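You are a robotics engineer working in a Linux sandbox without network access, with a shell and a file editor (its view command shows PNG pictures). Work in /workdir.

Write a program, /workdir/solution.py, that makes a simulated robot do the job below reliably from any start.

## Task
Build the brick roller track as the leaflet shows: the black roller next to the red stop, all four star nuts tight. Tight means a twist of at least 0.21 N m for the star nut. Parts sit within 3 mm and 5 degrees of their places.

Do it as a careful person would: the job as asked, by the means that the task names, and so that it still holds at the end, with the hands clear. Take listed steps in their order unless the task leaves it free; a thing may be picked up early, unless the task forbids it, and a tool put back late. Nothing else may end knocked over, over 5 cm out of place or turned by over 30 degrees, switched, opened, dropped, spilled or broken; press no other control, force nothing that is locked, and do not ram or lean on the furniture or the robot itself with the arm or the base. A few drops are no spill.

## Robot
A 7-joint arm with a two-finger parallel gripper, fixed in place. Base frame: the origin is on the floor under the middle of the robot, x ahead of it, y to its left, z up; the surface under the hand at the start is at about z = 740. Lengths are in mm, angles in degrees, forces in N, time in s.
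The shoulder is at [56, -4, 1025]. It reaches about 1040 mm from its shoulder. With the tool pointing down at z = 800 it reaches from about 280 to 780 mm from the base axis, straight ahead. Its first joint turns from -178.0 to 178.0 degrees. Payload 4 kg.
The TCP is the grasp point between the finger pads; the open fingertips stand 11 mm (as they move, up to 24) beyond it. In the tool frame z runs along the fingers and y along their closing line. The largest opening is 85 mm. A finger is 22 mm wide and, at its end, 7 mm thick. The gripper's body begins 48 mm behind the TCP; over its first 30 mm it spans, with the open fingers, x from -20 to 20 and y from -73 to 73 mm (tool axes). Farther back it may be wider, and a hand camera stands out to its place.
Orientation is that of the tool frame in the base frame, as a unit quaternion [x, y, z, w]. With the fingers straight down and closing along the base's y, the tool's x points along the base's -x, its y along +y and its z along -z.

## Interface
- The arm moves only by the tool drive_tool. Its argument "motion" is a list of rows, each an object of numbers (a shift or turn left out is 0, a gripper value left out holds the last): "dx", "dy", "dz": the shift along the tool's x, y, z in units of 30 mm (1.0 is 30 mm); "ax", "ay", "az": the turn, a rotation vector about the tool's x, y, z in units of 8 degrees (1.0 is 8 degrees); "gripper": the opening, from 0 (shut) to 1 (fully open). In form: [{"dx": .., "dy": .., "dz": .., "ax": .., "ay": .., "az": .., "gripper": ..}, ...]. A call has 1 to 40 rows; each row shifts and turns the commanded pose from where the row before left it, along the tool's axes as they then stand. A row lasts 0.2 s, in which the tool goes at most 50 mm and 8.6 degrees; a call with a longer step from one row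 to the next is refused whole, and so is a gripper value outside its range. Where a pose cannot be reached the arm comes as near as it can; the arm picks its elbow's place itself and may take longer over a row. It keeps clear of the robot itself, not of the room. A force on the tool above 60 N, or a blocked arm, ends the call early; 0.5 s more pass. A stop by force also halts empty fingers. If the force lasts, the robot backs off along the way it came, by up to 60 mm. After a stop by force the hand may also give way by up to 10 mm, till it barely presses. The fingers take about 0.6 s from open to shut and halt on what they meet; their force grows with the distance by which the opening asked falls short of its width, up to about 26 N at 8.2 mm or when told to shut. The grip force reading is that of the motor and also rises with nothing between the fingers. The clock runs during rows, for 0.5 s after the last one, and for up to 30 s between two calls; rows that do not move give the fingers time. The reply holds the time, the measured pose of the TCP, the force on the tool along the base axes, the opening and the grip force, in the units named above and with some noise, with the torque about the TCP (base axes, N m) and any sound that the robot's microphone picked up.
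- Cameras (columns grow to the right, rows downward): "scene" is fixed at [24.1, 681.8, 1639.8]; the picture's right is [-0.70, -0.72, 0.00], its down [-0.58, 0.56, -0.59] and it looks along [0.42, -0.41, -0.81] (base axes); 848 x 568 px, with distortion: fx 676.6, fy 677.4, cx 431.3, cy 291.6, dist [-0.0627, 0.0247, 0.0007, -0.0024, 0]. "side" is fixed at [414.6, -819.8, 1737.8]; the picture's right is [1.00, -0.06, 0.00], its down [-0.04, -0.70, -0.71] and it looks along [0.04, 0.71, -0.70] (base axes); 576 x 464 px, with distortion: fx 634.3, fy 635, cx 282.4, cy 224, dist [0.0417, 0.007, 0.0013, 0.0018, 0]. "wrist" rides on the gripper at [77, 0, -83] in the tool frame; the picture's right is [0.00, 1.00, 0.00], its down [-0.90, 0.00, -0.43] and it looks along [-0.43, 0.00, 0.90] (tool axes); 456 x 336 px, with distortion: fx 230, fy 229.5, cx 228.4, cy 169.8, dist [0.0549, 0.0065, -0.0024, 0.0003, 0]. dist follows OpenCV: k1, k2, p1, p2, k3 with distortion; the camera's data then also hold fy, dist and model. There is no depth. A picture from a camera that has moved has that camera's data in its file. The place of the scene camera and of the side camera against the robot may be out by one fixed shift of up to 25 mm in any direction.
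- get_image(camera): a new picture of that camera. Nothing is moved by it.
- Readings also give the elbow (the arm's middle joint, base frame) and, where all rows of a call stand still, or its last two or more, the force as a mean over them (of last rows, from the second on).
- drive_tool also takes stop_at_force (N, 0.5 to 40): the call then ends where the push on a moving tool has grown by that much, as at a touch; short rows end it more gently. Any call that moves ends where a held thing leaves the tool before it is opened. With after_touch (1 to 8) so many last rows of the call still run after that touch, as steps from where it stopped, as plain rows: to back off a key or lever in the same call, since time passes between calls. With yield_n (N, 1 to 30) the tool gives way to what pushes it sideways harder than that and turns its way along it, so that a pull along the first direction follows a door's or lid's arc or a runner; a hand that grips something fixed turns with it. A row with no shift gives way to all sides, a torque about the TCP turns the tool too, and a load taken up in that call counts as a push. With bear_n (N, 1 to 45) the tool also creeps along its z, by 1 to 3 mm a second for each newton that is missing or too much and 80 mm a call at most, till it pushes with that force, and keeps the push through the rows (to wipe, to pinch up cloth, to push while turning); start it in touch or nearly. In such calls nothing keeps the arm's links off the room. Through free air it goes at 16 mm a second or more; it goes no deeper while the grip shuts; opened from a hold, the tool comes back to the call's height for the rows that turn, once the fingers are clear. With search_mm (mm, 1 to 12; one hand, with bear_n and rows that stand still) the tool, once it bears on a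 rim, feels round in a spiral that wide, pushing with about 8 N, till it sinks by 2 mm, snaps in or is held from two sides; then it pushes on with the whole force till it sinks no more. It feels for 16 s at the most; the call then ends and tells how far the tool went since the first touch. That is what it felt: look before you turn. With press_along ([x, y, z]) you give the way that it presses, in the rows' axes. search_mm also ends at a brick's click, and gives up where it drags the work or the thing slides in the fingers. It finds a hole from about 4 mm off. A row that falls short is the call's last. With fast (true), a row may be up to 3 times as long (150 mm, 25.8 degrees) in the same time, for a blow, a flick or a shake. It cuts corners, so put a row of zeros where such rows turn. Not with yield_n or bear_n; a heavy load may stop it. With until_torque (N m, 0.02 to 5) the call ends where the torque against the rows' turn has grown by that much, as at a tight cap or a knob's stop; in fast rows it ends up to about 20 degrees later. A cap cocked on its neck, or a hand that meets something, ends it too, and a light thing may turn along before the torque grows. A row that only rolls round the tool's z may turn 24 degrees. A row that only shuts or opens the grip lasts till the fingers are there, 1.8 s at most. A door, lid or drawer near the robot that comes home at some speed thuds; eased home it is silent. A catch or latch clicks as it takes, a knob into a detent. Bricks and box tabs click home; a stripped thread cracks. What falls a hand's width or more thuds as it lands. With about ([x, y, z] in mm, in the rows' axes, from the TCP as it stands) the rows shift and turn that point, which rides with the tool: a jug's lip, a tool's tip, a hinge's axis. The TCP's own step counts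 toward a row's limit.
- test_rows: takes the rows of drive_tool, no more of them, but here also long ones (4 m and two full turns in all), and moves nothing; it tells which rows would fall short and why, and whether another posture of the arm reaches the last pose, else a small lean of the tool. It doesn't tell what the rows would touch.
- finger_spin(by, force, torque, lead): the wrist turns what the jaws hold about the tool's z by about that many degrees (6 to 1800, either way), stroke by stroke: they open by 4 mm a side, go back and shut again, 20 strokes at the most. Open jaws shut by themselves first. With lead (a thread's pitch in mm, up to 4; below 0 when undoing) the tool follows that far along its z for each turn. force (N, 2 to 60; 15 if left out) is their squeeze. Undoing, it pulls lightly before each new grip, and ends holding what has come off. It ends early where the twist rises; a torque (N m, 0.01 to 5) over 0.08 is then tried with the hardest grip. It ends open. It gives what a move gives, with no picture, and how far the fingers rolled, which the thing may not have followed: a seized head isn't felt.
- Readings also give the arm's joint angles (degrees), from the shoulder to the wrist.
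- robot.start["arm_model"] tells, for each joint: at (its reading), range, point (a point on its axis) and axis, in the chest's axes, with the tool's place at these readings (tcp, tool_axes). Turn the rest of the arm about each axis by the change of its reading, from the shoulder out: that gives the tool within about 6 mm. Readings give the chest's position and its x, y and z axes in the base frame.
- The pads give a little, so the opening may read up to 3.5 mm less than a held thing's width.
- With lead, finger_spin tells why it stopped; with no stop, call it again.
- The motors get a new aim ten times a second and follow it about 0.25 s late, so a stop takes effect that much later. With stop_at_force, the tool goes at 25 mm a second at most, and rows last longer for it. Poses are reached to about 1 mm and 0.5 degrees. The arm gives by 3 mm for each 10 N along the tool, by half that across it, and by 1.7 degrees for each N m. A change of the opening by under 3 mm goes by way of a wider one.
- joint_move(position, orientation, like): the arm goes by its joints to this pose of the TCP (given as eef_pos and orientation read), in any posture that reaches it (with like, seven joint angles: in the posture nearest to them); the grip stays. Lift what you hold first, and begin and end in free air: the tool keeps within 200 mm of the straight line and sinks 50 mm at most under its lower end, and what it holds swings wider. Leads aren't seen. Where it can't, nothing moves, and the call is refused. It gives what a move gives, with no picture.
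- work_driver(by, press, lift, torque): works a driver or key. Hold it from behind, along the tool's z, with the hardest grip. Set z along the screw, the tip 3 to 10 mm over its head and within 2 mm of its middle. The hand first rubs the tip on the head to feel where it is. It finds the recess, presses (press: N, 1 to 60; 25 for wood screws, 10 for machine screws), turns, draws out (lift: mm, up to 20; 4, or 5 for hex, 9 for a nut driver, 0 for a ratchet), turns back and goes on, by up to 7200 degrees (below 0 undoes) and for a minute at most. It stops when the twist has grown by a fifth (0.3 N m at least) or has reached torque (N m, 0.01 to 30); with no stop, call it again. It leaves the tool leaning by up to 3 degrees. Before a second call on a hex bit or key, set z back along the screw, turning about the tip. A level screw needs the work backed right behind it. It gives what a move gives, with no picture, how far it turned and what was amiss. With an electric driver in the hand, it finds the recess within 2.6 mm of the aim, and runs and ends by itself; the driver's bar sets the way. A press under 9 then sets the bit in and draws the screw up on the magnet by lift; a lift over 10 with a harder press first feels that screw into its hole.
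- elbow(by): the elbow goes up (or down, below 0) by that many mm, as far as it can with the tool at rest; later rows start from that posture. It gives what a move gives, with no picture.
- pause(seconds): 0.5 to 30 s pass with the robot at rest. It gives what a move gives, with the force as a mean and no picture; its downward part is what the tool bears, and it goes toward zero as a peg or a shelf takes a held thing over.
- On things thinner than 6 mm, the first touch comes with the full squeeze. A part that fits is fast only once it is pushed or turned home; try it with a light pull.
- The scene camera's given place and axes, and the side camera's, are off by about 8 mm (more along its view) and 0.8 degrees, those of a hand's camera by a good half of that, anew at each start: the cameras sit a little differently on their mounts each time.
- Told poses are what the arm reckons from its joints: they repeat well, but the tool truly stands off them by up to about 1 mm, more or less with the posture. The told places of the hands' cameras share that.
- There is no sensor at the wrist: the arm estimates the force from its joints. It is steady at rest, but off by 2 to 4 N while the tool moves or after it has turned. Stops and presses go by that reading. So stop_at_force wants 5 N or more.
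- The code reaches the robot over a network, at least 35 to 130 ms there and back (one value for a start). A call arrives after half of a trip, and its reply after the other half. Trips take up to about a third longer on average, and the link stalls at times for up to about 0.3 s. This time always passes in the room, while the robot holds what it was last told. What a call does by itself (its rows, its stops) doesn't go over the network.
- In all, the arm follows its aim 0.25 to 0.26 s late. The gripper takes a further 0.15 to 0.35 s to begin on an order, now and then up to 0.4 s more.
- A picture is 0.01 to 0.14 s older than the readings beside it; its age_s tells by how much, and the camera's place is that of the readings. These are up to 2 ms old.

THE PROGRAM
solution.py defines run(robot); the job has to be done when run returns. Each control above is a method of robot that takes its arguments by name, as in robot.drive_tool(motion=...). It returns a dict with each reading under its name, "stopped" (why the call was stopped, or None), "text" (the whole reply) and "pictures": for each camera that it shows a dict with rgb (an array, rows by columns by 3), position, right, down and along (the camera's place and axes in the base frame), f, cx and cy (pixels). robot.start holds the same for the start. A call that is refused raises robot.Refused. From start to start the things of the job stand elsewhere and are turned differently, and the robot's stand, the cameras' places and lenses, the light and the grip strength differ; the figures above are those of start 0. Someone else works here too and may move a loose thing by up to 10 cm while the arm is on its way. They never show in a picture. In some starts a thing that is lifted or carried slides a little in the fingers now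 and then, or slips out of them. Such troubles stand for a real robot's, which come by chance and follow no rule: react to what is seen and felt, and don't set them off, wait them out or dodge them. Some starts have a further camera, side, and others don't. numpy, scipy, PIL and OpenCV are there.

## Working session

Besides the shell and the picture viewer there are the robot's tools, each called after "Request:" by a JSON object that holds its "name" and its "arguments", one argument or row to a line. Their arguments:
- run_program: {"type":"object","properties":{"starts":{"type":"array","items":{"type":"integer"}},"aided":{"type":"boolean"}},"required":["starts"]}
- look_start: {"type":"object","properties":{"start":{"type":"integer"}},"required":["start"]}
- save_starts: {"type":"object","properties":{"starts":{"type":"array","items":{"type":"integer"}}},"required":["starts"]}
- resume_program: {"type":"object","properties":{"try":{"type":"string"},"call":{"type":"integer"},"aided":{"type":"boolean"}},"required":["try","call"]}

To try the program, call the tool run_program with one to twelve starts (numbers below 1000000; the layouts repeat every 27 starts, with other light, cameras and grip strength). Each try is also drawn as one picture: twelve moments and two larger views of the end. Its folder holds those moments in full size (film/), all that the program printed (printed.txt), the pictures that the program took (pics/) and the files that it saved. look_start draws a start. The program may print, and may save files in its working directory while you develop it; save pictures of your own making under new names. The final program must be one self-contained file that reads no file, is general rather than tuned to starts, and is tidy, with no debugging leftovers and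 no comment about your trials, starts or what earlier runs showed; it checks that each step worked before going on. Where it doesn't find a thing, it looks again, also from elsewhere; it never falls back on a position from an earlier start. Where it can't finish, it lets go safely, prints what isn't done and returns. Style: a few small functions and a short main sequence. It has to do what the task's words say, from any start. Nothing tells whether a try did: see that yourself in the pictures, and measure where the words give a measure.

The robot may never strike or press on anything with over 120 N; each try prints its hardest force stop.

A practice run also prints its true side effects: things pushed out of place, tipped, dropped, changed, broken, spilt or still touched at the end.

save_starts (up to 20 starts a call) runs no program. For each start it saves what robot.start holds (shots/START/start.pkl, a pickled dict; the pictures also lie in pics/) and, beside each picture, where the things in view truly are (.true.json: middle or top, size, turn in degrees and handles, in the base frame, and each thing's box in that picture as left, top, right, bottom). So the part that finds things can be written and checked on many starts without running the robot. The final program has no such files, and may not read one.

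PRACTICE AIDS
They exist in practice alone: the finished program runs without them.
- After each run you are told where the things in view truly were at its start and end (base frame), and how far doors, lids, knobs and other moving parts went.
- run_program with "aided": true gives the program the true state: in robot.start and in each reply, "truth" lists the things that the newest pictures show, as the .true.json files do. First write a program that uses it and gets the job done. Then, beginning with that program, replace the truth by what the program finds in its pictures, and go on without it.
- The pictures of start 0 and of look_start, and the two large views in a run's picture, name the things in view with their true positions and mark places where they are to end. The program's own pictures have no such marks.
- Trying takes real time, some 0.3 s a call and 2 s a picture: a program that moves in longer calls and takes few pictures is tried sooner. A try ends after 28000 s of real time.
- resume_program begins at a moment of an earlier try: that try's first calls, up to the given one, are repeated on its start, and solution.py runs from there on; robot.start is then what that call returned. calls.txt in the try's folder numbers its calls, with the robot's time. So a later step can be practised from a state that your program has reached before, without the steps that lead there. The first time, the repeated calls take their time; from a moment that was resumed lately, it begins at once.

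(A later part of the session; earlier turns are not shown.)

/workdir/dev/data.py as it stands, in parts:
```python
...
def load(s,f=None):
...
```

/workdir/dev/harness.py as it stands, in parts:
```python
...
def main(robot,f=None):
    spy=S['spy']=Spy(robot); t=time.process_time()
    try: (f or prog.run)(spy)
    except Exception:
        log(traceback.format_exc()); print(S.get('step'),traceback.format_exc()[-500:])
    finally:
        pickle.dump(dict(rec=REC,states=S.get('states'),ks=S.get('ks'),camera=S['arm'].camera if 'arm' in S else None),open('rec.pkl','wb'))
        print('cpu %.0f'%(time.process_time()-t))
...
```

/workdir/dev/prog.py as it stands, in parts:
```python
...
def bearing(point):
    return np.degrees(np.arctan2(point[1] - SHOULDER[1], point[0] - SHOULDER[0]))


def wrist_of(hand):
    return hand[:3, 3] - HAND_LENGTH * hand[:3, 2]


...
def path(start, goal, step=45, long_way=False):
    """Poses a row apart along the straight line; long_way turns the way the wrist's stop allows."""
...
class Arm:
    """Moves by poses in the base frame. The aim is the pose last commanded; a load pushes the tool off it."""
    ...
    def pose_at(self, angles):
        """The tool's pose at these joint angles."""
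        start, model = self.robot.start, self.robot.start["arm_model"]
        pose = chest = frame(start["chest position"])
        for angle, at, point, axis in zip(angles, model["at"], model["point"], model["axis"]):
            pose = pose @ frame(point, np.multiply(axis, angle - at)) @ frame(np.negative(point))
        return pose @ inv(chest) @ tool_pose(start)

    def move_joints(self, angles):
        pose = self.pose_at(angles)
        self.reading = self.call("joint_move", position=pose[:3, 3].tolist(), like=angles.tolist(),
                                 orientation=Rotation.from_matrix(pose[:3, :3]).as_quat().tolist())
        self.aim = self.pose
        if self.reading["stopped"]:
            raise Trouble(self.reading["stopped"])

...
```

Request:
{"name": "run_program", "arguments": {
  "starts": [17,18,20,21,22,23,24,25],
  "aided": true
}}

```text
start 17: the program ran to its end; ended at 6 s after 7 calls; force stops 0; side effects: none; picture: runs/033_start17/film.png
truly, at the start (base frame, mm): track bed middle [622.0, 265.0, 791.0], turned -91.0 degrees; slotted side plate middle [543.0, 468.0, 760.0], turned 3.0 degrees; keeper bar middle [543.0, 527.0, 745.0], turned 4.0 degrees; guide rail middle [548.0, 575.0, 747.0], turned 0.0 degrees; slotted side plate middle [574.0, 7.0, 760.0], turned 0.0 degrees; keeper bar middle [541.0, -39.0, 745.0], turned 1.0 degrees; guide rail middle [606.0, -89.0, 747.0], turned -5.0 degrees; steel roller middle [455.0, 251.0, 759.0], turned -90.0 degrees; steel roller middle [455.0, 199.0, 759.0], turned -90.0 degrees; steel roller middle [455.0, 147.0, 759.0], turned -90.0 degrees; steel roller middle [455.0, 354.0, 759.0], turned -90.0 degrees; brake roller middle [455.0, 303.0, 759.0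], turned -90.0 degrees; end stop middle [415.0, 61.0, 775.0], turned -92.0 degrees; spacer middle [429.0, 767.0, 750.0], turned 57.0 degrees; spacer middle [496.0, 89.0, 750.0], turned -178.0 degrees; spacer middle [414.0, 618.0, 750.0], turned 95.0 degrees
truly, at the end (base frame, mm): track bed middle [622.0, 265.0, 791.0], turned -91.0 degrees; slotted side plate middle [543.0, 468.0, 760.0], turned 3.0 degrees; keeper bar middle [543.0, 527.0, 745.0], turned 4.0 degrees; guide rail middle [548.0, 575.0, 747.0], turned 0.0 degrees; slotted side plate middle [574.0, 7.0, 760.0], turned 0.0 degrees; keeper bar middle [541.0, -39.0, 745.0], turned 1.0 degrees; guide rail middle [606.0, -89.0, 747.0], turned -5.0 degrees; steel roller middle [455.0, 251.0, 759.0], turned -90.0 degrees; steel roller middle [455.0, 199.0, 759.0], turned -90.0 degrees; steel roller middle [455.0, 147.0, 759.0], turned -90.0 degrees; steel roller middle [455.0, 354.0, 759.0], turned -90.0 degrees; brake roller middle [455.0, 303.0, 759.0], turned -90.0 degrees; end stop middle [415.0, 61.0, 775.0], turned -92.0 degrees; spacer middle [429.0, 767.0, 750.0], turned 57.0 degrees; spacer middle [496.0, 89.0, 750.0], turned -178.0 degrees; spacer middle [414.0, 618.0, 750.0], turned 95.0 degrees
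('Stopped (the work was not found). Not done:', 'side plate 
cpu 0

start 18: the program ran to its end; ended at 814 s after 522 calls; force stops 0; side effects: track side on the floor; picture: runs/033_start18/film.png
truly, at the start (base frame, mm): track bed middle [615.0, 271.0, 791.0], turned -89.0 degrees; slotted side plate middle [538.0, 482.0, 760.0], turned 2.0 degrees; keeper bar middle [558.0, 535.0, 745.0], turned -3.0 degrees; guide rail middle [548.0, 575.0, 747.0], turned 0.0 degrees; slotted side plate middle [526.0, 24.0, 760.0], turned 6.0 degrees; keeper bar middle [548.0, -25.0, 745.0], turned 0.0 degrees; guide rail middle [545.0, -89.0, 747.0], turned -9.0 degrees; steel roller middle [455.0, 251.0, 759.0], turned -90.0 degrees; steel roller middle [455.0, 199.0, 759.0], turned -90.0 degrees; steel roller middle [455.0, 147.0, 759.0], turned -90.0 degrees; steel roller middle [455.0, 354.0, 759.0], turned -90.0 degrees; brake roller middle [455.0, 303.0, 759.0], turned -90.0 degrees; end stop middle [421.0, 98.0, 775.0], turned -84.0 degrees; spacer middle [736.0, 703.0, 750.0], turned 173.0 degrees; spacer middle [561.0, -192.0, 750.0], turned -142.0 degrees; spacer middle [643.0, 620.0, 750.0], turned 145.0 degrees
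truly, at the end (base frame, mm): track bed middle [601.0, 270.0, 791.0], turned -90.0 degrees; slotted side plate middle [539.0, 270.0, 768.0], turned 90.0 degrees; keeper bar middle [558.0, 535.0, 745.0], turned -3.0 degrees; guide rail middle [548.0, 575.0, 747.0], turned 0.0 degrees; slotted side plate middle [564.0, -307.0, 11.0], turned 29.0 degrees; keeper bar middle [548.0, -25.0, 745.0], turned 0.0 degrees; guide rail middle [545.0, -89.0, 747.0], turned -9.0 degrees; steel roller middle [455.0, 251.0, 759.0], turned -90.0 degrees; steel roller middle [455.0, 199.0, 759.0], turned -90.0 degrees; steel roller middle [455.0, 147.0, 759.0], turned -90.0 degrees; steel roller middle [455.0, 354.0, 759.0], turned -90.0 degrees; brake roller middle [455.0, 303.0, 759.0], turned -90.0 degrees; end stop middle [421.0, 98.0, 775.0], turned -84.0 degrees; spacer middle [736.0, 703.0, 750.0], turned 173.0 degrees; spacer middle [561.0, -192.0, 750.0], turned -142.0 degrees; spacer middle [643.0, 620.0, 750.0], turned 145.0 degrees
FAILED side plate 2
('Stopped (too many tries). Not done:', 'side plate 2, end s
cpu 196

start 20: the program ran to its end; ended at 1008 s after 825 calls; force stops 0; side effects: none; picture: runs/033_start20/film.png
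truly, at the start (base frame, mm): track bed middle [616.0, 285.0, 791.0], turned -89.0 degrees; slotted side plate middle [539.0, 489.0, 760.0], turned -1.0 degrees; keeper bar middle [534.0, 536.0, 745.0], turned 0.0 degrees; guide rail middle [548.0, 575.0, 747.0], turned 0.0 degrees; slotted side plate middle [517.0, 43.0, 760.0], turned -1.0 degrees; keeper bar middle [518.0, -39.0, 745.0], turned -2.0 degrees; guide rail middle [673.0, -248.0, 747.0], turned 178.0 degrees; steel roller middle [455.0, 251.0, 759.0], turned -90.0 degrees; steel roller middle [455.0, 199.0, 759.0], turned -90.0 degrees; steel roller middle [455.0, 147.0, 759.0], turned -90.0 degrees; steel roller middle [455.0, 354.0, 759.0], turned -90.0 degrees; brake roller middle [455.0, 303.0, 759.0], turned -90.0 degrees; end stop middle [452.0, 87.0, 775.0], turned -104.0 degrees; spacer middle [409.0, 775.0, 750.0], turned -31.0 degrees; spacer middle [504.0, -135.0, 750.0], turned 1.0 degrees; spacer middle [462.0, 450.0, 750.0], turned -56.0 degrees
truly, at the end (base frame, mm): track bed middle [602.0, 284.0, 791.0], turned -89.0 degrees; slotted side plate middle [540.0, 283.0, 768.0], turned 91.0 degrees; keeper bar middle [540.0, 283.0, 793.0], turned 91.0 degrees; guide rail middle [540.0, 284.0, 825.0], turned 91.0 degrees; slotted side plate middle [664.0, 285.0, 768.0], turned 91.0 degrees; keeper bar middle [664.0, 286.0, 793.0], turned 91.0 degrees; guide rail middle [664.0, 286.0, 825.0], turned -89.0 degrees; steel roller middle [604.0, 233.0, 778.0], turned -89.0 degrees; steel roller middle [602.0, 337.0, 778.0], turned -89.0 degrees; steel roller middle [601.0, 389.0, 778.0], turned 91.0 degrees; steel roller middle [603.0, 285.0, 778.0], turned -89.0 degrees; brake roller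 middle [603.0, 180.0, 778.0], turned -89.0 degrees; end stop middle [604.0, 142.0, 783.0], turned -89.0 degrees; spacer middle [538.0, 419.0, 808.0], turned -169.0 degrees; spacer middle [666.0, 151.0, 808.0], turned 16.0 degrees; spacer middle [661.0, 420.0, 808.0], turned -128.0 degrees
('The track is built.',)
cpu 45

start 21: the program ran to its end; ended at 1657 s after 1239 calls; force stops 0; side effects: none; picture: runs/033_start21/film.png
truly, at the start (base frame, mm): track bed middle [570.0, 201.0, 791.0], turned -89.0 degrees; slotted side plate middle [563.0, 439.0, 760.0], turned -180.0 degrees; keeper bar middle [471.0, 483.0, 745.0], turned 4.0 degrees; guide rail middle [531.0, 532.0, 747.0], turned 180.0 degrees; slotted side plate middle [591.0, -307.0, 760.0], turned -6.0 degrees; keeper bar middle [490.0, -74.0, 745.0], turned -5.0 degrees; guide rail middle [498.0, -125.0, 747.0], turned 0.0 degrees; steel roller middle [405.0, 201.0, 759.0], turned -90.0 degrees; steel roller middle [405.0, 149.0, 759.0], turned -90.0 degrees; steel roller middle [405.0, 97.0, 759.0], turned -90.0 degrees; steel roller middle [405.0, 304.0, 759.0], turned -90.0 degrees; brake roller middle [405.0, 253.0, 759.0], turned -90.0 degrees; end stop middle [366.0, 8.0, 775.0], turned -130.0 degrees; spacer middle [363.0, 634.0, 750.0], turned -141.0 degrees; spacer middle [401.0, -180.0, 750.0], turned -9.0 degrees; spacer middle [449.0, 634.0, 750.0], turned -93.0 degrees
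truly, at the end (base frame, mm): track bed middle [552.0, 200.0, 791.0], turned -89.0 degrees; slotted side plate middle [490.0, 198.0, 768.0], turned -89.0 degrees; keeper bar middle [471.0, 483.0, 745.0], turned 4.0 degrees; guide rail middle [531.0, 532.0, 747.0], turned 180.0 degrees; slotted side plate middle [614.0, 201.0, 768.0], turned 91.0 degrees; keeper bar middle [489.0, -78.0, 745.0], turned -4.0 degrees; guide rail middle [498.0, -125.0, 747.0], turned 0.0 degrees; steel roller middle [551.0, 200.0, 778.0], turned -89.0 degrees; steel roller middle [553.0, 148.0, 778.0], turned -89.0 degrees; steel roller middle [405.0, 96.0, 759.0], turned -90.0 degrees; steel roller middle [551.0, 252.0, 778.0], turned -89.0 degrees; brake roller middle [553.0, 96.0, 778.0], turned -89.0 degrees; end stop middle [555.0, 57.0, 783.0], turned 91.0 degrees; spacer middle [363.0, 634.0, 750.0], turned -141.0 degrees; spacer middle [401.0, -180.0, 750.0], turned -9.0 degrees; spacer middle [449.0, 634.0, 750.0], turned -93.0 degrees
FAILED roller 1
roller 5       ~^^^^^^^^
  File "/workdir/dev/prog.py", line 452, in fit
    edges = np.vstack([edges_found(view, thing, group, reach) for view, group in zip(views, groups)])
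    return _nx.concatenate(arrs, 0, dtype=dtype, casting=casting)
           ~~~~~~~~~~~~~~~^^^^^^^^^^^^^^^^^^^^^^^^^^^^^^^^^^^^^^^
ValueError: need at least one array to concatenate

cpu 136

start 22: the program ran to its end; ended at 695 s after 569 calls; force stops 0; side effects: none; picture: runs/033_start22/film.png
truly, at the start (base frame, mm): track bed middle [628.0, 250.0, 791.0], turned -90.0 degrees; slotted side plate middle [538.0, 488.0, 760.0], turned 179.0 degrees; keeper bar middle [564.0, 532.0, 745.0], turned 1.0 degrees; guide rail middle [535.0, 578.0, 747.0], turned 2.0 degrees; slotted side plate middle [524.0, 41.0, 760.0], turned 1.0 degrees; keeper bar middle [606.0, -28.0, 745.0], turned 3.0 degrees; guide rail middle [550.0, -93.0, 747.0], turned 9.0 degrees; steel roller middle [455.0, 251.0, 759.0], turned -90.0 degrees; steel roller middle [455.0, 199.0, 759.0], turned -90.0 degrees; steel roller middle [455.0, 147.0, 759.0], turned -90.0 degrees; steel roller middle [455.0, 353.0, 759.0], turned -90.0 degrees; brake roller middle [455.0, 303.0, 759.0], turned -90.0 degrees; end stop middle [435.0, 98.0, 775.0], turned -90.0 degrees; spacer middle [375.0, 431.0, 750.0], turned 40.0 degrees; spacer middle [506.0, -246.0, 750.0], turned -24.0 degrees; spacer middle [532.0, 445.0, 750.0], turned -128.0 degrees
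truly, at the end (base frame, mm): track bed middle [600.0, 250.0, 791.0], turned -90.0 degrees; slotted side plate middle [663.0, 251.0, 768.0], turned -90.0 degrees; keeper bar middle [537.0, 250.0, 793.0], turned 90.0 degrees; guide rail middle [535.0, 578.0, 747.0], turned 2.0 degrees; slotted side plate middle [537.0, 251.0, 768.0], turned 90.0 degrees; keeper bar middle [560.0, 103.0, 823.0], turned 50.0 degrees; guide rail middle [550.0, -93.0, 747.0], turned 9.0 degrees; steel roller middle [602.0, 251.0, 778.0], turned -90.0 degrees; steel roller middle [601.0, 199.0, 778.0], turned -90.0 degrees; steel roller middle [598.0, 355.0, 778.0], turned -90.0 degrees; steel roller middle [600.0, 302.0, 778.0], turned -90.0 degrees; brake roller middle [600.0, 147.0, 778.0], turned -90.0 degrees; end stop middle [600.0, 108.0, 783.0], turned -90.0 degrees; spacer middle [375.0, 431.0, 750.0], turned 40.0 degrees; spacer middle [506.0, -246.0, 750.0], turned -24.0 degrees; spacer middle [532.0, 445.0, 750.0], turned -128.0 degrees
keeper bar 2       ~^^^^^^^^
  File "/workdir/dev/prog.py", line 452, in fit
    edges = np.vstack([edges_found(view, thing, group, reach) for view, group in zip(views, groups)])
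    return _nx.concatenate(arrs, 0, dtype=dtype, casting=casting)
           ~~~~~~~~~~~~~~~^^^^^^^^^^^^^^^^^^^^^^^^^^^^^^^^^^^^^^^
ValueError: need at least one array to concatenate

cpu 40

start 23: the program ran to its end; ended at 1970 s after 1506 calls; force stops 0; side effects: none; picture: runs/033_start23/film.png
truly, at the start (base frame, mm): track bed middle [623.0, 184.0, 791.0], turned -90.0 degrees; slotted side plate middle [543.0, 435.0, 760.0], turned -1.0 degrees; keeper bar middle [547.0, 472.0, 745.0], turned 0.0 degrees; guide rail middle [535.0, 552.0, 747.0], turned 4.0 degrees; slotted side plate middle [548.0, -23.0, 760.0], turned -2.0 degrees; keeper bar middle [543.0, -66.0, 745.0], turned 3.0 degrees; guide rail middle [558.0, -142.0, 747.0], turned -2.0 degrees; steel roller middle [455.0, 201.0, 759.0], turned -90.0 degrees; steel roller middle [455.0, 149.0, 759.0], turned -90.0 degrees; steel roller middle [455.0, 97.0, 759.0], turned -90.0 degrees; steel roller middle [455.0, 303.0, 759.0], turned -90.0 degrees; brake roller middle [455.0, 253.0, 759.0], turned -90.0 degrees; end stop middle [476.0, 20.0, 775.0], turned -84.0 degrees; spacer middle [428.0, 360.0, 750.0], turned -6.0 degrees; spacer middle [365.0, -121.0, 750.0], turned 33.0 degrees; spacer middle [447.0, 619.0, 750.0], turned -81.0 degrees
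truly, at the end (base frame, mm): track bed middle [599.0, 182.0, 791.0], turned -91.0 degrees; slotted side plate middle [660.0, 181.0, 768.0], turned 89.0 degrees; keeper bar middle [660.0, 181.0, 793.0], turned 89.0 degrees; guide rail middle [661.0, 181.0, 825.0], turned 89.0 degrees; slotted side plate middle [536.0, 183.0, 768.0], turned 89.0 degrees; keeper bar middle [536.0, 183.0, 793.0], turned -91.0 degrees; guide rail middle [537.0, 182.0, 825.0], turned 89.0 degrees; steel roller middle [600.0, 182.0, 778.0], turned -91.0 degrees; steel roller middle [598.0, 130.0, 778.0], turned -91.0 degrees; steel roller middle [602.0, 286.0, 778.0], turned -91.0 degrees; steel roller middle [599.0, 234.0, 778.0], turned -91.0 degrees; brake roller middle [596.0, 78.0, 778.0], turned -91.0 degrees; end stop middle [596.0, 39.0, 783.0], turned 89.0 degrees; spacer middle [663.0, 316.0, 808.0], turned -114.0 degrees; spacer middle [534.0, 48.0, 808.0], turned 66.0 degrees; spacer middle [539.0, 318.0, 808.0], turned -168.0 degrees
('The track is built.',)
cpu 151

start 24: the program ran to its end; ended at 720 s after 543 calls; force stops 0; side effects: none; picture: runs/033_start24/film.png
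truly, at the start (base frame, mm): track bed middle [578.0, 177.0, 791.0], turned -92.0 degrees; slotted side plate middle [455.0, 420.0, 760.0], turned 175.0 degrees; keeper bar middle [319.0, 618.0, 745.0], turned 92.0 degrees; guide rail middle [593.0, 502.0, 747.0], turned 173.0 degrees; slotted side plate middle [473.0, -29.0, 760.0], turned 1.0 degrees; keeper bar middle [517.0, -74.0, 745.0], turned 2.0 degrees; guide rail middle [498.0, -125.0, 747.0], turned 0.0 degrees; steel roller middle [405.0, 201.0, 759.0], turned -90.0 degrees; steel roller middle [405.0, 149.0, 759.0], turned -90.0 degrees; steel roller middle [405.0, 97.0, 759.0], turned -90.0 degrees; steel roller middle [405.0, 304.0, 759.0], turned -90.0 degrees; brake roller middle [405.0, 253.0, 759.0], turned -90.0 degrees; end stop middle [392.0, 38.0, 775.0], turned -100.0 degrees; spacer middle [570.0, 630.0, 750.0], turned 55.0 degrees; spacer middle [313.0, 18.0, 750.0], turned -86.0 degrees; spacer middle [413.0, 602.0, 750.0], turned 171.0 degrees
truly, at the end (base frame, mm): track bed middle [552.0, 177.0, 791.0], turned -92.0 degrees; slotted side plate middle [614.0, 175.0, 768.0], turned -92.0 degrees; keeper bar middle [319.0, 618.0, 745.0], turned 92.0 degrees; guide rail middle [593.0, 502.0, 747.0], turned 173.0 degrees; slotted side plate middle [489.0, 179.0, 768.0], turned 88.0 degrees; keeper bar middle [510.0, 50.0, 822.0], turned 42.0 degrees; guide rail middle [498.0, -125.0, 747.0], turned 0.0 degrees; steel roller middle [550.0, 178.0, 778.0], turned -92.0 degrees; steel roller middle [549.0, 125.0, 778.0], turned -92.0 degrees; steel roller middle [556.0, 281.0, 778.0], turned 88.0 degrees; steel roller middle [552.0, 229.0, 778.0], turned -92.0 degrees; brake roller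 middle [546.0, 73.0, 778.0], turned -92.0 degrees; end stop middle [547.0, 35.0, 783.0], turned -92.0 degrees; spacer middle [570.0, 630.0, 750.0], turned 55.0 degrees; spacer middle [428.0, -368.0, 750.0], turned 0.0 degrees; spacer middle [413.0, 602.0, 750.0], turned 171.0 degrees
keeper bar 1       ~^^^^^^^^
  File "/workdir/dev/prog.py", line 452, in fit
    edges = np.vstack([edges_found(view, thing, group, reach) for view, group in zip(views, groups)])
    return _nx.concatenate(arrs, 0, dtype=dtype, casting=casting)
           ~~~~~~~~~~~~~~~^^^^^^^^^^^^^^^^^^^^^^^^^^^^^^^^^^^^^^^
ValueError: need at least one array to concatenate

cpu 72

start 25: the program ran to its end; ended at 822 s after 624 calls; force stops 0; side effects: none; picture: runs/033_start25/film.png
truly, at the start (base frame, mm): track bed middle [578.0, 250.0, 791.0], turned -90.0 degrees; slotted side plate middle [488.0, 470.0, 760.0], turned -9.0 degrees; keeper bar middle [486.0, 526.0, 745.0], turned 0.0 degrees; guide rail middle [604.0, 579.0, 747.0], turned -177.0 degrees; slotted side plate middle [485.0, 28.0, 760.0], turned -7.0 degrees; keeper bar middle [561.0, -41.0, 745.0], turned 0.0 degrees; guide rail middle [507.0, -84.0, 747.0], turned -1.0 degrees; steel roller middle [405.0, 251.0, 759.0], turned -90.0 degrees; steel roller middle [405.0, 199.0, 759.0], turned -90.0 degrees; steel roller middle [405.0, 147.0, 759.0], turned -90.0 degrees; steel roller middle [405.0, 354.0, 759.0], turned -90.0 degrees; brake roller middle [405.0, 303.0, 759.0], turned -90.0 degrees; end stop middle [381.0, 86.0, 775.0], turned -91.0 degrees; spacer middle [617.0, 731.0, 750.0], turned 114.0 degrees; spacer middle [345.0, -38.0, 750.0], turned -139.0 degrees; spacer middle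 [346.0, 679.0, 750.0], turned -75.0 degrees
truly, at the end (base frame, mm): track bed middle [549.0, 251.0, 791.0], turned -90.0 degrees; slotted side plate middle [487.0, 252.0, 768.0], turned 90.0 degrees; keeper bar middle [486.0, 526.0, 745.0], turned 0.0 degrees; guide rail middle [604.0, 579.0, 747.0], turned -177.0 degrees; slotted side plate middle [611.0, 251.0, 768.0], turned 90.0 degrees; keeper bar middle [561.0, -41.0, 745.0], turned 0.0 degrees; guide rail middle [507.0, -84.0, 747.0], turned -1.0 degrees; steel roller middle [550.0, 251.0, 778.0], turned 90.0 degrees; steel roller middle [549.0, 200.0, 778.0], turned -90.0 degrees; steel roller middle [550.0, 303.0, 778.0], turned -91.0 degrees; steel roller middle [544.0, 362.0, 783.0], turned 58.0 degrees; brake roller middle [548.0, 147.0, 778.0], turned -90.0 degrees; end stop middle [548.0, 109.0, 783.0], turned 90.0 degrees; spacer middle [617.0, 731.0, 750.0], turned 114.0 degrees; spacer middle [345.0, -38.0, 750.0], turned -139.0 degrees; spacer middle [346.0, 679.0, 750.0], turned -75.0 degrees
roller 5       ~^^^^^^^^
  File "/workdir/dev/prog.py", line 452, in fit
    edges = np.vstack([edges_found(view, thing, group, reach) for view, group in zip(views, groups)])
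    return _nx.concatenate(arrs, 0, dtype=dtype, casting=casting)
           ~~~~~~~~~~~~~~~^^^^^^^^^^^^^^^^^^^^^^^^^^^^^^^^^^^^^^^
ValueError: need at least one array to concatenate

cpu 77
```

```bash
cd /workdir/dev; cat ../runs/033_start17/log.txt | cut -c1-330; cat ../runs/033_start17/calls.txt | cut -c1-250
```

```text
UNWIND
  #1 1 t1 [453.9, -67.5, 1066.5] F[0.1, 0.1, -0.1] T[-0.08, 0.16, -0.04] w85.2 j[-141, -41, -81, 87, -41, 98, -125]  
  #2 joint_move t4 [425.2, -52.0, 1181.4] F[1.6, 0.0, -1.4] T[0.14, 0.27, -0.19] w85.2 j[-108, -26, -61, 88, -31, 88, -93]  
  #3 joint_move REFUSED it found no way there; nothing moved
TROUBLE in unwind it found no way there; nothing moved
UNWIND
  #4 1 t4 [425.1, -52.1, 1181.3] F[1.4, 0.0, -1.2] T[0.15, 0.3, -0.09] w85.2 j[-108, -26, -61, 88, -31, 88, -93]  
  #5 joint_move REFUSED it found no way there; nothing moved
TROUBLE in unwind it found no way there; nothing moved
UNWIND
  #6 1 t6 [425.1, -52.1, 1181.3] F[1.4, -0.1, -1.2] T[0.17, 0.33, -0.11] w85.2 j[-108, -26, -61, 88, -31, 88, -93]  
  #7 joint_move REFUSED it found no way there; nothing moved
TROUBLE in unwind it found no way there; nothing moved
1 1.3 s drive_tool
2 3.7 s joint_move
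3 4.5 s drive_tool
4 5.5 s drive_tool
```

```bash
cd /workdir/dev; for s in 18 20 21 22 23 24 25; do echo == $s; grep -E "^DROP|^DRAG|^SHIFT|^STEP.*|^TROUBLE" ../runs/033_start$s/log.txt | awk '/^STEP/{s=$0;next} {t=$0; sub(/TROUBLE in [a-z_]* /,"T:",t); if(t!=l) print s"|",substr(t,1,90); l=t}'; done
```

```text
== 18
STEP 87 side plate 2| DROP side plate 2 5 14 [561.  91. 902.]
STEP 87 side plate 2| T:practice drop
STEP 87 side plate 2| SHIFT_TO side plate [595.  58. 769.] up [ 0. -0. -1.] -> (array([ 470., -320.,  890.]), ar
STEP 87 side plate 2| T:the side plate is not where it was seen
STEP 87 side plate 2| T:no side plate was found
STEP 87 side plate 2| T:too many tries
== 20
STEP 212 roller 5| DROP roller 5 4 11 [493. 216. 893.]
STEP 212 roller 5| T:practice drop
STEP 398 spacer 3| DROP spacer 3 0 15 [406. 768. 808.]
STEP 398 spacer 3| T:practice drop
STEP 398 spacer 3| T:the track bed is not where it was seen
STEP 585 guide rail 2| DROP guide rail 2 3 24 [ 632. -230.  887.]
STEP 585 guide rail 2| T:practice drop
STEP 713 star nut 3| DROP star nut 3 10 14 [534. 498. 890.]
STEP 713 star nut 3| T:practice drop
== 21
STEP 50 side plate 1| DROP side plate 1 0 15 [562. 440. 822.]
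STEP 50 side plate 1| T:practice drop
STEP 178 end stop 1| DROP end stop 1 5 10 [459.  34. 930.]
STEP 178 end stop 1| T:practice drop
STEP 178 end stop 1| SHIFT_TO end stop [392.  -7. 749.] up [0. 1. 0.] -> (array([ 470., -320.,  748.]), array([
STEP 178 end stop 1| SHIFT_TO end stop [ 470. -320.  748.] up [0. 1. 0.] -> (array([ 407., -271.,  782.]), arra
STEP 178 end stop 1| SHIFT_TO end stop [ 407. -271.  782.] up [1. 0. 0.] -> (array([ 428., -368.,  775.]), arra
STEP 325 roller 1| DROP roller 1 8 9 [553. 103. 859.]
STEP 325 roller 1| T:practice drop
STEP 325 roller 1| T:no roller was found
STEP 325 roller 1| T:too many tries
STEP 1147 roller 5| DROP roller 5 0 10 [403.  98. 814.]
STEP 1147 roller 5| T:practice drop
== 22
STEP 173 roller 3| DROP roller 3 0 8 [452. 250. 816.]
STEP 173 roller 3| T:practice drop
STEP 173 roller 3| T:the track bed is not where it was seen
STEP 322 roller 4| T:stopped in row 5: the held thing left the tool; the commanded pose is now the measured o
STEP 322 roller 4| T:the track bed is not where it was seen
STEP 510 keeper bar 2| DROP keeper bar 2 9 19 [550.  90. 888.]
STEP 510 keeper bar 2| T:practice drop
== 23
STEP 50 side plate 1| DROP side plate 1 0 15 [545. -23. 821.]
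STEP 50 side plate 1| T:practice drop
STEP 191 end stop 1| DROP end stop 1 4 7 [553.  34. 931.]
STEP 191 end stop 1| T:practice drop
STEP 191 end stop 1| SHIFT_TO end stop [669. -44. 748.] up [ 0.01  1.   -0.02] -> (array([ 407., -271.,  782.])
STEP 191 end stop 1| SHIFT_TO end stop [ 406. -272.  782.] up [-1. -0. -0.] -> (array([ 428., -368.,  775.]), a
STEP 316 roller 1| DROP roller 1 0 9 [453. 252. 819.]
STEP 316 roller 1| T:practice drop
STEP 422 roller 3| T:stopped in row 1: the held thing left the tool; the commanded pose is now the measured o
STEP 548 keeper bar 1| DROP keeper bar 1 6 14 [514.  36. 888.]
STEP 548 keeper bar 1| T:practice drop
STEP 548 keeper bar 1| T:stopped in row 16: the held thing left the tool; the commanded pose is now the measured 
STEP 548 keeper bar 1| SHIFT_TO keeper bar [465.  74. 754.] up [0. 1. 0.] -> (array([539., -25., 764.]), array([0
STEP 548 keeper bar 1| DRAG keeper bar [545. -13. 750.] up [0.01 1.   0.03] -> [ 25. -43.   0.]
STEP 548 keeper bar 1| SHIFT_TO keeper bar [570. -53. 751.] up [0. 1. 0.] -> (array([539., -25., 764.]), array([0
STEP 548 keeper bar 1| DRAG keeper bar [538. -11. 752.] up [0.   1.   0.03] -> [ 38. -32.   0.]
STEP 548 keeper bar 1| SHIFT_TO keeper bar [575. -40. 751.] up [0.   1.   0.03] -> (array([539., -25., 764.]), ar
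STEP 548 keeper bar 1| DRAG keeper bar [537. -12. 750.] up [-0.    1.    0.01] -> [ 13. -22.   0.]
STEP 548 keeper bar 1| SHIFT_TO keeper bar [548. -30. 751.] up [0. 1. 0.] -> (array([539., -25., 764.]), array([0
STEP 548 keeper bar 1| DRAG keeper bar [543. -14. 752.] up [0.01 1.   0.03] -> [ -9. -49.   0.]
STEP 548 keeper bar 1| SHIFT_TO keeper bar [538. -59. 751.] up [0. 1. 0.] -> (array([539., -25., 764.]), array([0
STEP 548 keeper bar 1| DRAG keeper bar [540.  -5. 745.] up [-0.   -0.05  1.  ] -> [  9. -49.   0.]
STEP 548 keeper bar 1| T:the keeper bar cannot be brought to its seat
STEP 548 keeper bar 1| T:stopped in row 8: the held thing left the tool; the commanded pose is now the measured o
STEP 1211 guide rail 2| T:stopped in row 1: the held thing left the tool; the commanded pose is now the measured o
STEP 1291 star nut 1| DROP star nut 1 5 11 [ 542. -109.  890.]
STEP 1291 star nut 1| T:practice drop
STEP 1414 star nut 4| DROP star nut 4 0 12 [ 571. -290.  809.]
STEP 1414 star nut 4| T:practice drop
== 24
STEP 89 side plate 2| DROP side plate 2 9 15 [545. 277. 902.]
STEP 89 side plate 2| T:practice drop
STEP 89 side plate 2| SHIFT_TO side plate [582. 269. 756.] up [0. 1. 0.] -> (array([ 574., -309.,  748.]), array
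STEP 89 side plate 2| SHIFT_TO side plate [ 575. -309.  748.] up [0. 1. 0.] -> (array([ 501., -345.,  890.]), ar
STEP 220 end stop 1| DROP end stop 1 0 8 [390.  39. 851.]
STEP 220 end stop 1| T:practice drop
STEP 379 roller 5| DROP roller 5 3 10 [426. 128. 892.]
STEP 379 roller 5| T:practice drop
STEP 379 roller 5| SHIFT_TO spacer [314.  18. 750.] up [0. 0. 1.] -> (array([ 428., -368.,  750.]), array([0.
STEP 379 roller 5| DRAG roller [424. 123. 770.] up [ 0.28 -0.05  0.96] -> [-15.  26.   0.]
STEP 490 keeper bar 1| DROP keeper bar 1 7 14 [494.  32. 889.]
STEP 490 keeper bar 1| T:practice drop
== 25
STEP 113 side plate 2| DROP side plate 2 4 16 [502.  62. 902.]
STEP 113 side plate 2| T:practice drop
STEP 113 side plate 2| SHIFT_TO side plate [512.  29. 748.] up [0. 1. 0.] -> (array([ 608., -244.,  748.]), array
STEP 113 side plate 2| SHIFT_TO side plate [ 609. -244.  748.] up [0. 1. 0.] -> (array([ 540., -288.,  890.]), ar
STEP 245 end stop 1| DROP end stop 1 0 8 [379.  86. 851.]
STEP 245 end stop 1| T:practice drop
STEP 245 end stop 1| SHIFT_TO end stop [448.  36. 748.] up [0. 1. 0.] -> (array([ 506., -268.,  748.]), array([
STEP 245 end stop 1| SHIFT_TO end stop [ 507. -268.  748.] up [0. 1. 0.] -> (array([ 407., -271.,  782.]), arra
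STEP 245 end stop 1| SHIFT_TO end stop [ 408. -270.  782.] up [1. 0. 0.] -> (array([ 506., -268.,  775.]), arra
STEP 416 roller 3| DROP roller 3 3 8 [439. 251. 892.]
STEP 416 roller 3| T:practice drop
STEP 503 roller 4| DROP roller 4 5 8 [510. 317. 890.]
STEP 503 roller 4| T:practice drop
STEP 585 roller 5| T:no roller was found
```

```bash
cd /workdir/dev; cat > /tmp/a.py <<'E'
import pickle,numpy as np
for s in range(40):
    st=pickle.load(open(f'/workdir/shots/{s}/start.pkl','rb'))
    print(s,np.round(st['joint angles']).astype(int).tolist(),np.round(st['eef_pos']).astype(int).tolist(),np.round(st['elbow']).astype(int).tolist(),np.round(st['chest position']).astype(int).tolist(), list(st['pictures']))
print(st['arm_model'])
E
python3 /tmp/a.py; for s in 18 20 21 22 23 24 25; do head -9 ../runs/033_start$s/log.txt | grep -o "#.* j\[[^]]*\]" | sed -e 's/F\[.*w[0-9.]*//' | head -6; echo; done
```

```text
0 [-48, 48, -98, 92, 48, 95, 131] [460, 2, 1034] [257, -236, 1312] [0, 0, 1025] ['scene', 'wrist', 'side']
1 [-27, 14, 24, 79, -6, 88, -129] [355, -292, 1113] [151, -53, 1432] [0, 0, 1025] ['scene', 'wrist', 'side']
2 [-45, 38, -91, 84, 38, 95, 137] [460, 28, 1084] [233, -188, 1360] [0, 0, 1025] ['scene', 'wrist', 'side']
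3 [39, 18, -7, 81, 2, 82, 134] [372, 306, 1072] [162, 77, 1426] [0, 0, 1025] ['scene', 'wrist', 'side']
4 [-1, 12, 19, 80, -4, 89, -160] [446, -111, 1120] [149, -8, 1436] [0, 0, 1025] ['scene', 'wrist', 'side']
5 [59, 12, -3, 90, 1, 78, 118] [249, 345, 1059] [109, 71, 1437] [0, 0, 1025] ['scene', 'wrist', 'side']
6 [8, 13, 24, 87, -5, 81, -164] [455, -71, 1077] [154, 7, 1435] [0, 0, 1025] ['scene', 'wrist', 'side']
7 [-1, 12, 18, 79, -4, 89, -162] [449, -98, 1122] [148, -7, 1436] [0, 0, 1025] ['scene', 'wrist', 'side']
8 [-38, 34, -67, 81, 31, 85, 152] [510, 4, 1044] [235, -148, 1378] [0, 0, 1025] ['scene', 'wrist', 'side']
9 [-1, 19, -38, 92, 12, 73, 141] [420, 187, 1025] [191, -9, 1424] [0, 0, 1025] ['scene', 'wrist', 'side']
10 [-48, 43, -95, 88, 43, 95, 136] [460, 1, 1060] [238, -219, 1337] [0, 0, 1025] ['scene', 'wrist', 'side']
11 [11, 14, 30, 92, -7, 77, -160] [452, -85, 1050] [162, 13, 1433] [0, 0, 1025] ['scene', 'wrist', 'side']
12 [37, 21, -8, 84, 3, 75, 135] [394, 306, 1029] [183, 86, 1418] [0, 0, 1025] ['scene', 'wrist', 'side']
13 [-27, 26, -71, 79, 24, 92, 138] [442, 127, 1109] [213, -88, 1407] [0, 0, 1025] ['scene', 'wrist', 'side']
14 [123, -44, 80, 97, 43, 92, 135] [445, -9, 1036] [227, -235, 1332] [0, 0, 1025] ['scene', 'wrist', 'side']
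15 [-24, 21, -59, 76, 18, 93, 148] [450, 107, 1129] [188, -67, 1420] [0, 0, 1025] ['scene', 'wrist', 'side']
16 [-35, 23, -67, 90, 21, 81, 147] [442, 76, 1059] [185, -99, 1414] [0, 0, 1025] ['scene', 'wrist', 'side']
17 [-141, -41, -81, 87, -41, 98, -125] [454, -67, 1066] [272, 187, 1337] [0, 0, 1025] ['scene', 'wrist', 'side']
18 [-6, 24, -46, 83, 17, 81, 140] [457, 181, 1054] [224, -25, 1412] [0, 0, 1025] ['scene', 'wrist', 'side']
19 [-48, 15, 0, 83, 0, 82, -132] [342, -308, 1078] [128, -82, 1432] [0, 0, 1025] ['scene', 'wrist', 'side']
20 [-31, 25, -64, 91, 23, 78, 144] [451, 89, 1038] [205, -97, 1408] [0, 0, 1025] ['scene', 'wrist', 'side']
21 [-24, 20, -58, 77, 17, 92, 148] [445, 108, 1128] [181, -63, 1423] [0, 0, 1025] ['scene', 'wrist', 'side']
22 [19, 24, -21, 67, 8, 90, 142] [461, 249, 1105] [219, 49, 1411] [0, 0, 1025] ['scene', 'wrist', 'side']
23 [1, 12, 34, 84, -7, 86, -146] [420, -173, 1100] [155, -5, 1435] [0, 0, 1025] ['scene', 'wrist', 'side']
24 [35, 13, -4, 76, 1, 90, 142] [384, 252, 1128] [143, 51, 1434] [0, 0, 1025] ['scene', 'wrist', 'side']
25 [43, 26, -1, 67, 1, 87, 136] [420, 345, 1075] [199, 122, 1403] [0, 0, 1025] ['scene', 'wrist', 'side']
26 [-26, 26, 23, 72, -10, 84, -132] [441, -318, 1056] [227, -90, 1401] [0, 0, 1025] ['scene', 'wrist', 'side']
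27 [55, 15, -3, 85, 1, 80, 123] [289, 352, 1068] [128, 87, 1431] [0, 0, 1025] ['scene', 'wrist', 'side']
28 [9, 18, 36, 85, -11, 80, -152] [472, -123, 1060] [194, 14, 1423] [0, 0, 1025] ['scene', 'wrist', 'side']
29 [-46, 14, 2, 83, 0, 82, -132] [344, -306, 1082] [130, -79, 1432] [0, 0, 1025] ['scene', 'wrist', 'side']
30 [5, 12, 20, 81, -4, 88, -165] [454, -73, 1114] [149, 2, 1436] [0, 0, 1025] ['scene', 'wrist', 'side']
31 [11, 11, 37, 89, -6, 82, -154] [422, -124, 1086] [141, 8, 1438] [0, 0, 1025] ['scene', 'wrist', 'side']
32 [-114, -28, -72, 90, -26, 98, -140] [376, -9, 1128] [133, 186, 1395] [0, 0, 1025] ['scene', 'wrist', 'side']
33 [25, 19, -15, 78, 5, 83, 140] [422, 258, 1077] [187, 52, 1423] [0, 0, 1025] ['scene', 'wrist', 'side']
34 [35, 26, -5, 74, 2, 79, 140] [450, 304, 1034] [217, 103, 1402] [0, 0, 1025] ['scene', 'wrist', 'side']
35 [-22, 25, -61, 92, 22, 77, 138] [439, 138, 1032] [214, -72, 1410] [0, 0, 1025] ['scene', 'wrist', 'side']
36 [-37, 32, -65, 79, 29, 87, 154] [510, 3, 1059] [230, -139, 1384] [0, 0, 1025] ['scene', 'wrist', 'side']
37 [-24, 25, -69, 80, 23, 91, 137] [438, 140, 1106] [211, -77, 1410] [0, 0, 1025] ['scene', 'wrist', 'side']
38 [40, 15, -5, 87, 1, 78, 135] [359, 287, 1057] [147, 65, 1431] [0, 0, 1025] ['scene', 'wrist', 'side']
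39 [53, 15, 1, 81, 0, 84, 128] [316, 333, 1088] [130, 83, 1431] [0, 0, 1025] ['scene', 'wrist', 'side']
{'at': [52.81, 14.87, 0.84, 81.38, -0.25, 83.79, 128.08], 'range': [[-175.0, 175.0], [-126.0, 126.0], [-175.0, 175.0], [2.0, 145.0], [-175.0, 175.0], [-117.0, 117.0], [-175.0, 175.0]], 'point': [[60.0, 0.0, -128.4], [64.3, -3.3, 0.0], [102.0, 35.9, 203.3], [129.6, 82.9, 406.6], [252.2, 250.0, 383.9], [316.9, 333.1, 372.4], [316.6, 333.2, 204.9]], 'axis': [[0.0, 0.0, 1.0], [-0.7967, 0.6044, 0.0], [-0.1551, -0.2045, -0.9665], [-0.7881, 0.6156, -0.0037], [-0.6122, -0.7831, 0.1089], [-0.7878, 0.616, 0.0007], [0.001, 0.0002, 1.0]], 'slides': [False, False, False, False, False, False, False], 'tcp': [316.5, 333.1, 62.9], 'tool_axes': [[-1.0, -0.0011, 0.001], [-0.0011, 1.0, -0.0002], [-0.001, -0.0002, -1.0]]}
#1 1 t1 [457.3, 181.0, 1054.2]  j[-6, 24, -46, 83, 17, 81, 140]
#2 joint_move t4 [465.7, 192.0, 1034.3]  j[1, 23, -35, 84, 13, 76, 105]
#3 joint_move t6 [477.2, 199.2, 1019.4]  j[9, 22, -24, 86, 9, 71, 70]
#4 joint_move t9 [491.4, 204.0, 1010.6]  j[16, 21, -13, 88, 5, 65, 35]
#5 joint_move t11 [508.2, 204.6, 1007.8]  j[23, 20, -2, 90, 1, 60, -1]
#6 11 t14 [440.9, -177.5, 1080.1]  j[-8, 8, 20, 93, -3, 70, 3]

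#1 1 t1 [450.8, 88.6, 1049.9]  j[-31, 25, -64, 89, 22, 80, 145]
#2 joint_move t4 [466.2, 101.9, 1024.7]  j[-20, 24, -48, 89, 17, 76, 109]
#3 joint_move t6 [486.1, 109.7, 1007.8]  j[-10, 22, -33, 90, 12, 70, 72]
#4 joint_move t9 [511.2, 113.1, 1002.2]  j[2, 21, -16, 90, 6, 65, 36]
#5 joint_move t12 [540.7, 109.9, 1008.1]  j[11, 20, -2, 90, 1, 60, 0]
#6 9 t14 [439.5, -176.7, 1080.6]  j[-12, 7, 15, 93, -3, 70, 3]

#1 1 t1 [444.8, 107.9, 1127.9]  j[-24, 20, -58, 77, 17, 92, 148]
#2 joint_move t4 [466.2, 125.3, 1088.7]  j[-15, 20, -45, 80, 13, 84, 110]
#3 joint_move t7 [487.7, 135.4, 1055.0]  j[-5, 20, -31, 83, 9, 76, 73]
#4 joint_move t10 [510.3, 138.5, 1027.1]  j[4, 20, -16, 86, 5, 68, 36]
#5 joint_move t12 [534.6, 133.9, 1007.8]  j[14, 20, -2, 90, 1, 60, -1]
#6 10 t15 [440.8, -177.3, 1080.5]  j[-12, 8, 16, 93, -3, 70, 3]

#1 1 t1 [461.0, 249.2, 1104.8]  j[19, 24, -21, 67, 8, 90, 142]
#2 joint_move t4 [465.6, 257.6, 1078.0]  j[23, 23, -14, 73, 6, 83, 107]
#3 joint_move t6 [469.1, 262.8, 1052.9]  j[26, 22, -10, 79, 4, 75, 71]
#4 joint_move t9 [473.3, 263.9, 1029.0]  j[30, 21, -4, 84, 1, 68, 36]
#5 joint_move t12 [477.6, 262.0, 1008.2]  j[33, 20, 1, 90, 0, 60, 0]
#6 12 t14 [438.7, -178.1, 1078.7]  j[-2, 8, 27, 94, -4, 69, 5]

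#1 1 t1 [419.6, -172.7, 1100.2]  j[1, 12, 34, 84, -7, 86, -146]
#2 joint_move t4 [446.0, -176.6, 1075.0]  j[-3, 14, 28, 86, -6, 79, -109]
#3 joint_move t7 [471.9, -177.5, 1051.5]  j[-9, 16, 18, 87, -4, 73, -73]
#4 joint_move t9 [498.2, -174.4, 1028.0]  j[-13, 18, 11, 88, -2, 67, -36]
#5 joint_move t12 [523.8, -167.4, 1008.0]  j[-18, 20, 2, 90, -1, 60, 1]
#6 5 t14 [440.0, -176.9, 1080.1]  j[-21, 8, 5, 93, -1, 70, 1]

#1 1 t1 [384.5, 251.8, 1127.5]  j[35, 13, -4, 76, 1, 90, 142]
#2 joint_move t4 [403.6, 268.0, 1096.8]  j[36, 15, -3, 80, 0, 83, 106]
#3 joint_move t6 [420.3, 281.3, 1066.8]  j[37, 17, -1, 83, 0, 75, 71]
#4 joint_move t9 [435.7, 292.3, 1036.8]  j[38, 18, 0, 87, 0, 68, 36]
#5 joint_move t12 [448.6, 302.9, 1007.4]  j[38, 20, 0, 90, 0, 60, 0]
#6 13 t15 [441.1, -178.7, 1080.8]  j[-1, 8, 29, 93, -5, 70, 5]

#1 1 t1 [420.1, 344.8, 1075.2]  j[43, 26, -1, 67, 1, 87, 136]
#2 joint_move t4 [420.4, 345.8, 1057.3]  j[42, 25, -3, 73, 1, 80, 101]
#3 joint_move t6 [420.0, 346.2, 1040.2]  j[46, 23, 3, 79, -1, 73, 70]
#4 joint_move t9 [418.6, 344.6, 1023.8]  j[43, 22, -1, 84, 1, 67, 34]
#5 joint_move t11 [415.5, 342.3, 1008.2]  j[45, 20, 2, 90, -1, 60, 1]
#6 14 t15 [439.3, -178.0, 1079.5]  j[3, 8, 33, 94, -6, 70, 6]
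```

```bash
cd /workdir; cat > solution.py <<'E'
import sys; sys.path.insert(0,'/workdir/dev')
import harness
from harness import *
def f(robot):
    arm=Arm(robot)
    now=np.array(arm.reading["joint angles"]); rest=np.array([np.clip(bearing(wrist_of(arm.pose)), -20, 50), 20, 0, 90, 0, 60, 0])
    for a in np.linspace(now,rest,9)[1:]:
        p=arm.pose_at(a)
        try:
            arm.move_joints(a); print(a.round(),p[:3,3].round(),'ok',np.round(arm.reading['joint angles']))
        except Trouble as e: print(a.round(),p[:3,3].round(),p[:3,2].round(2),e)
def run(robot): harness.main(robot,f)
E
```

```text
(no output)
```

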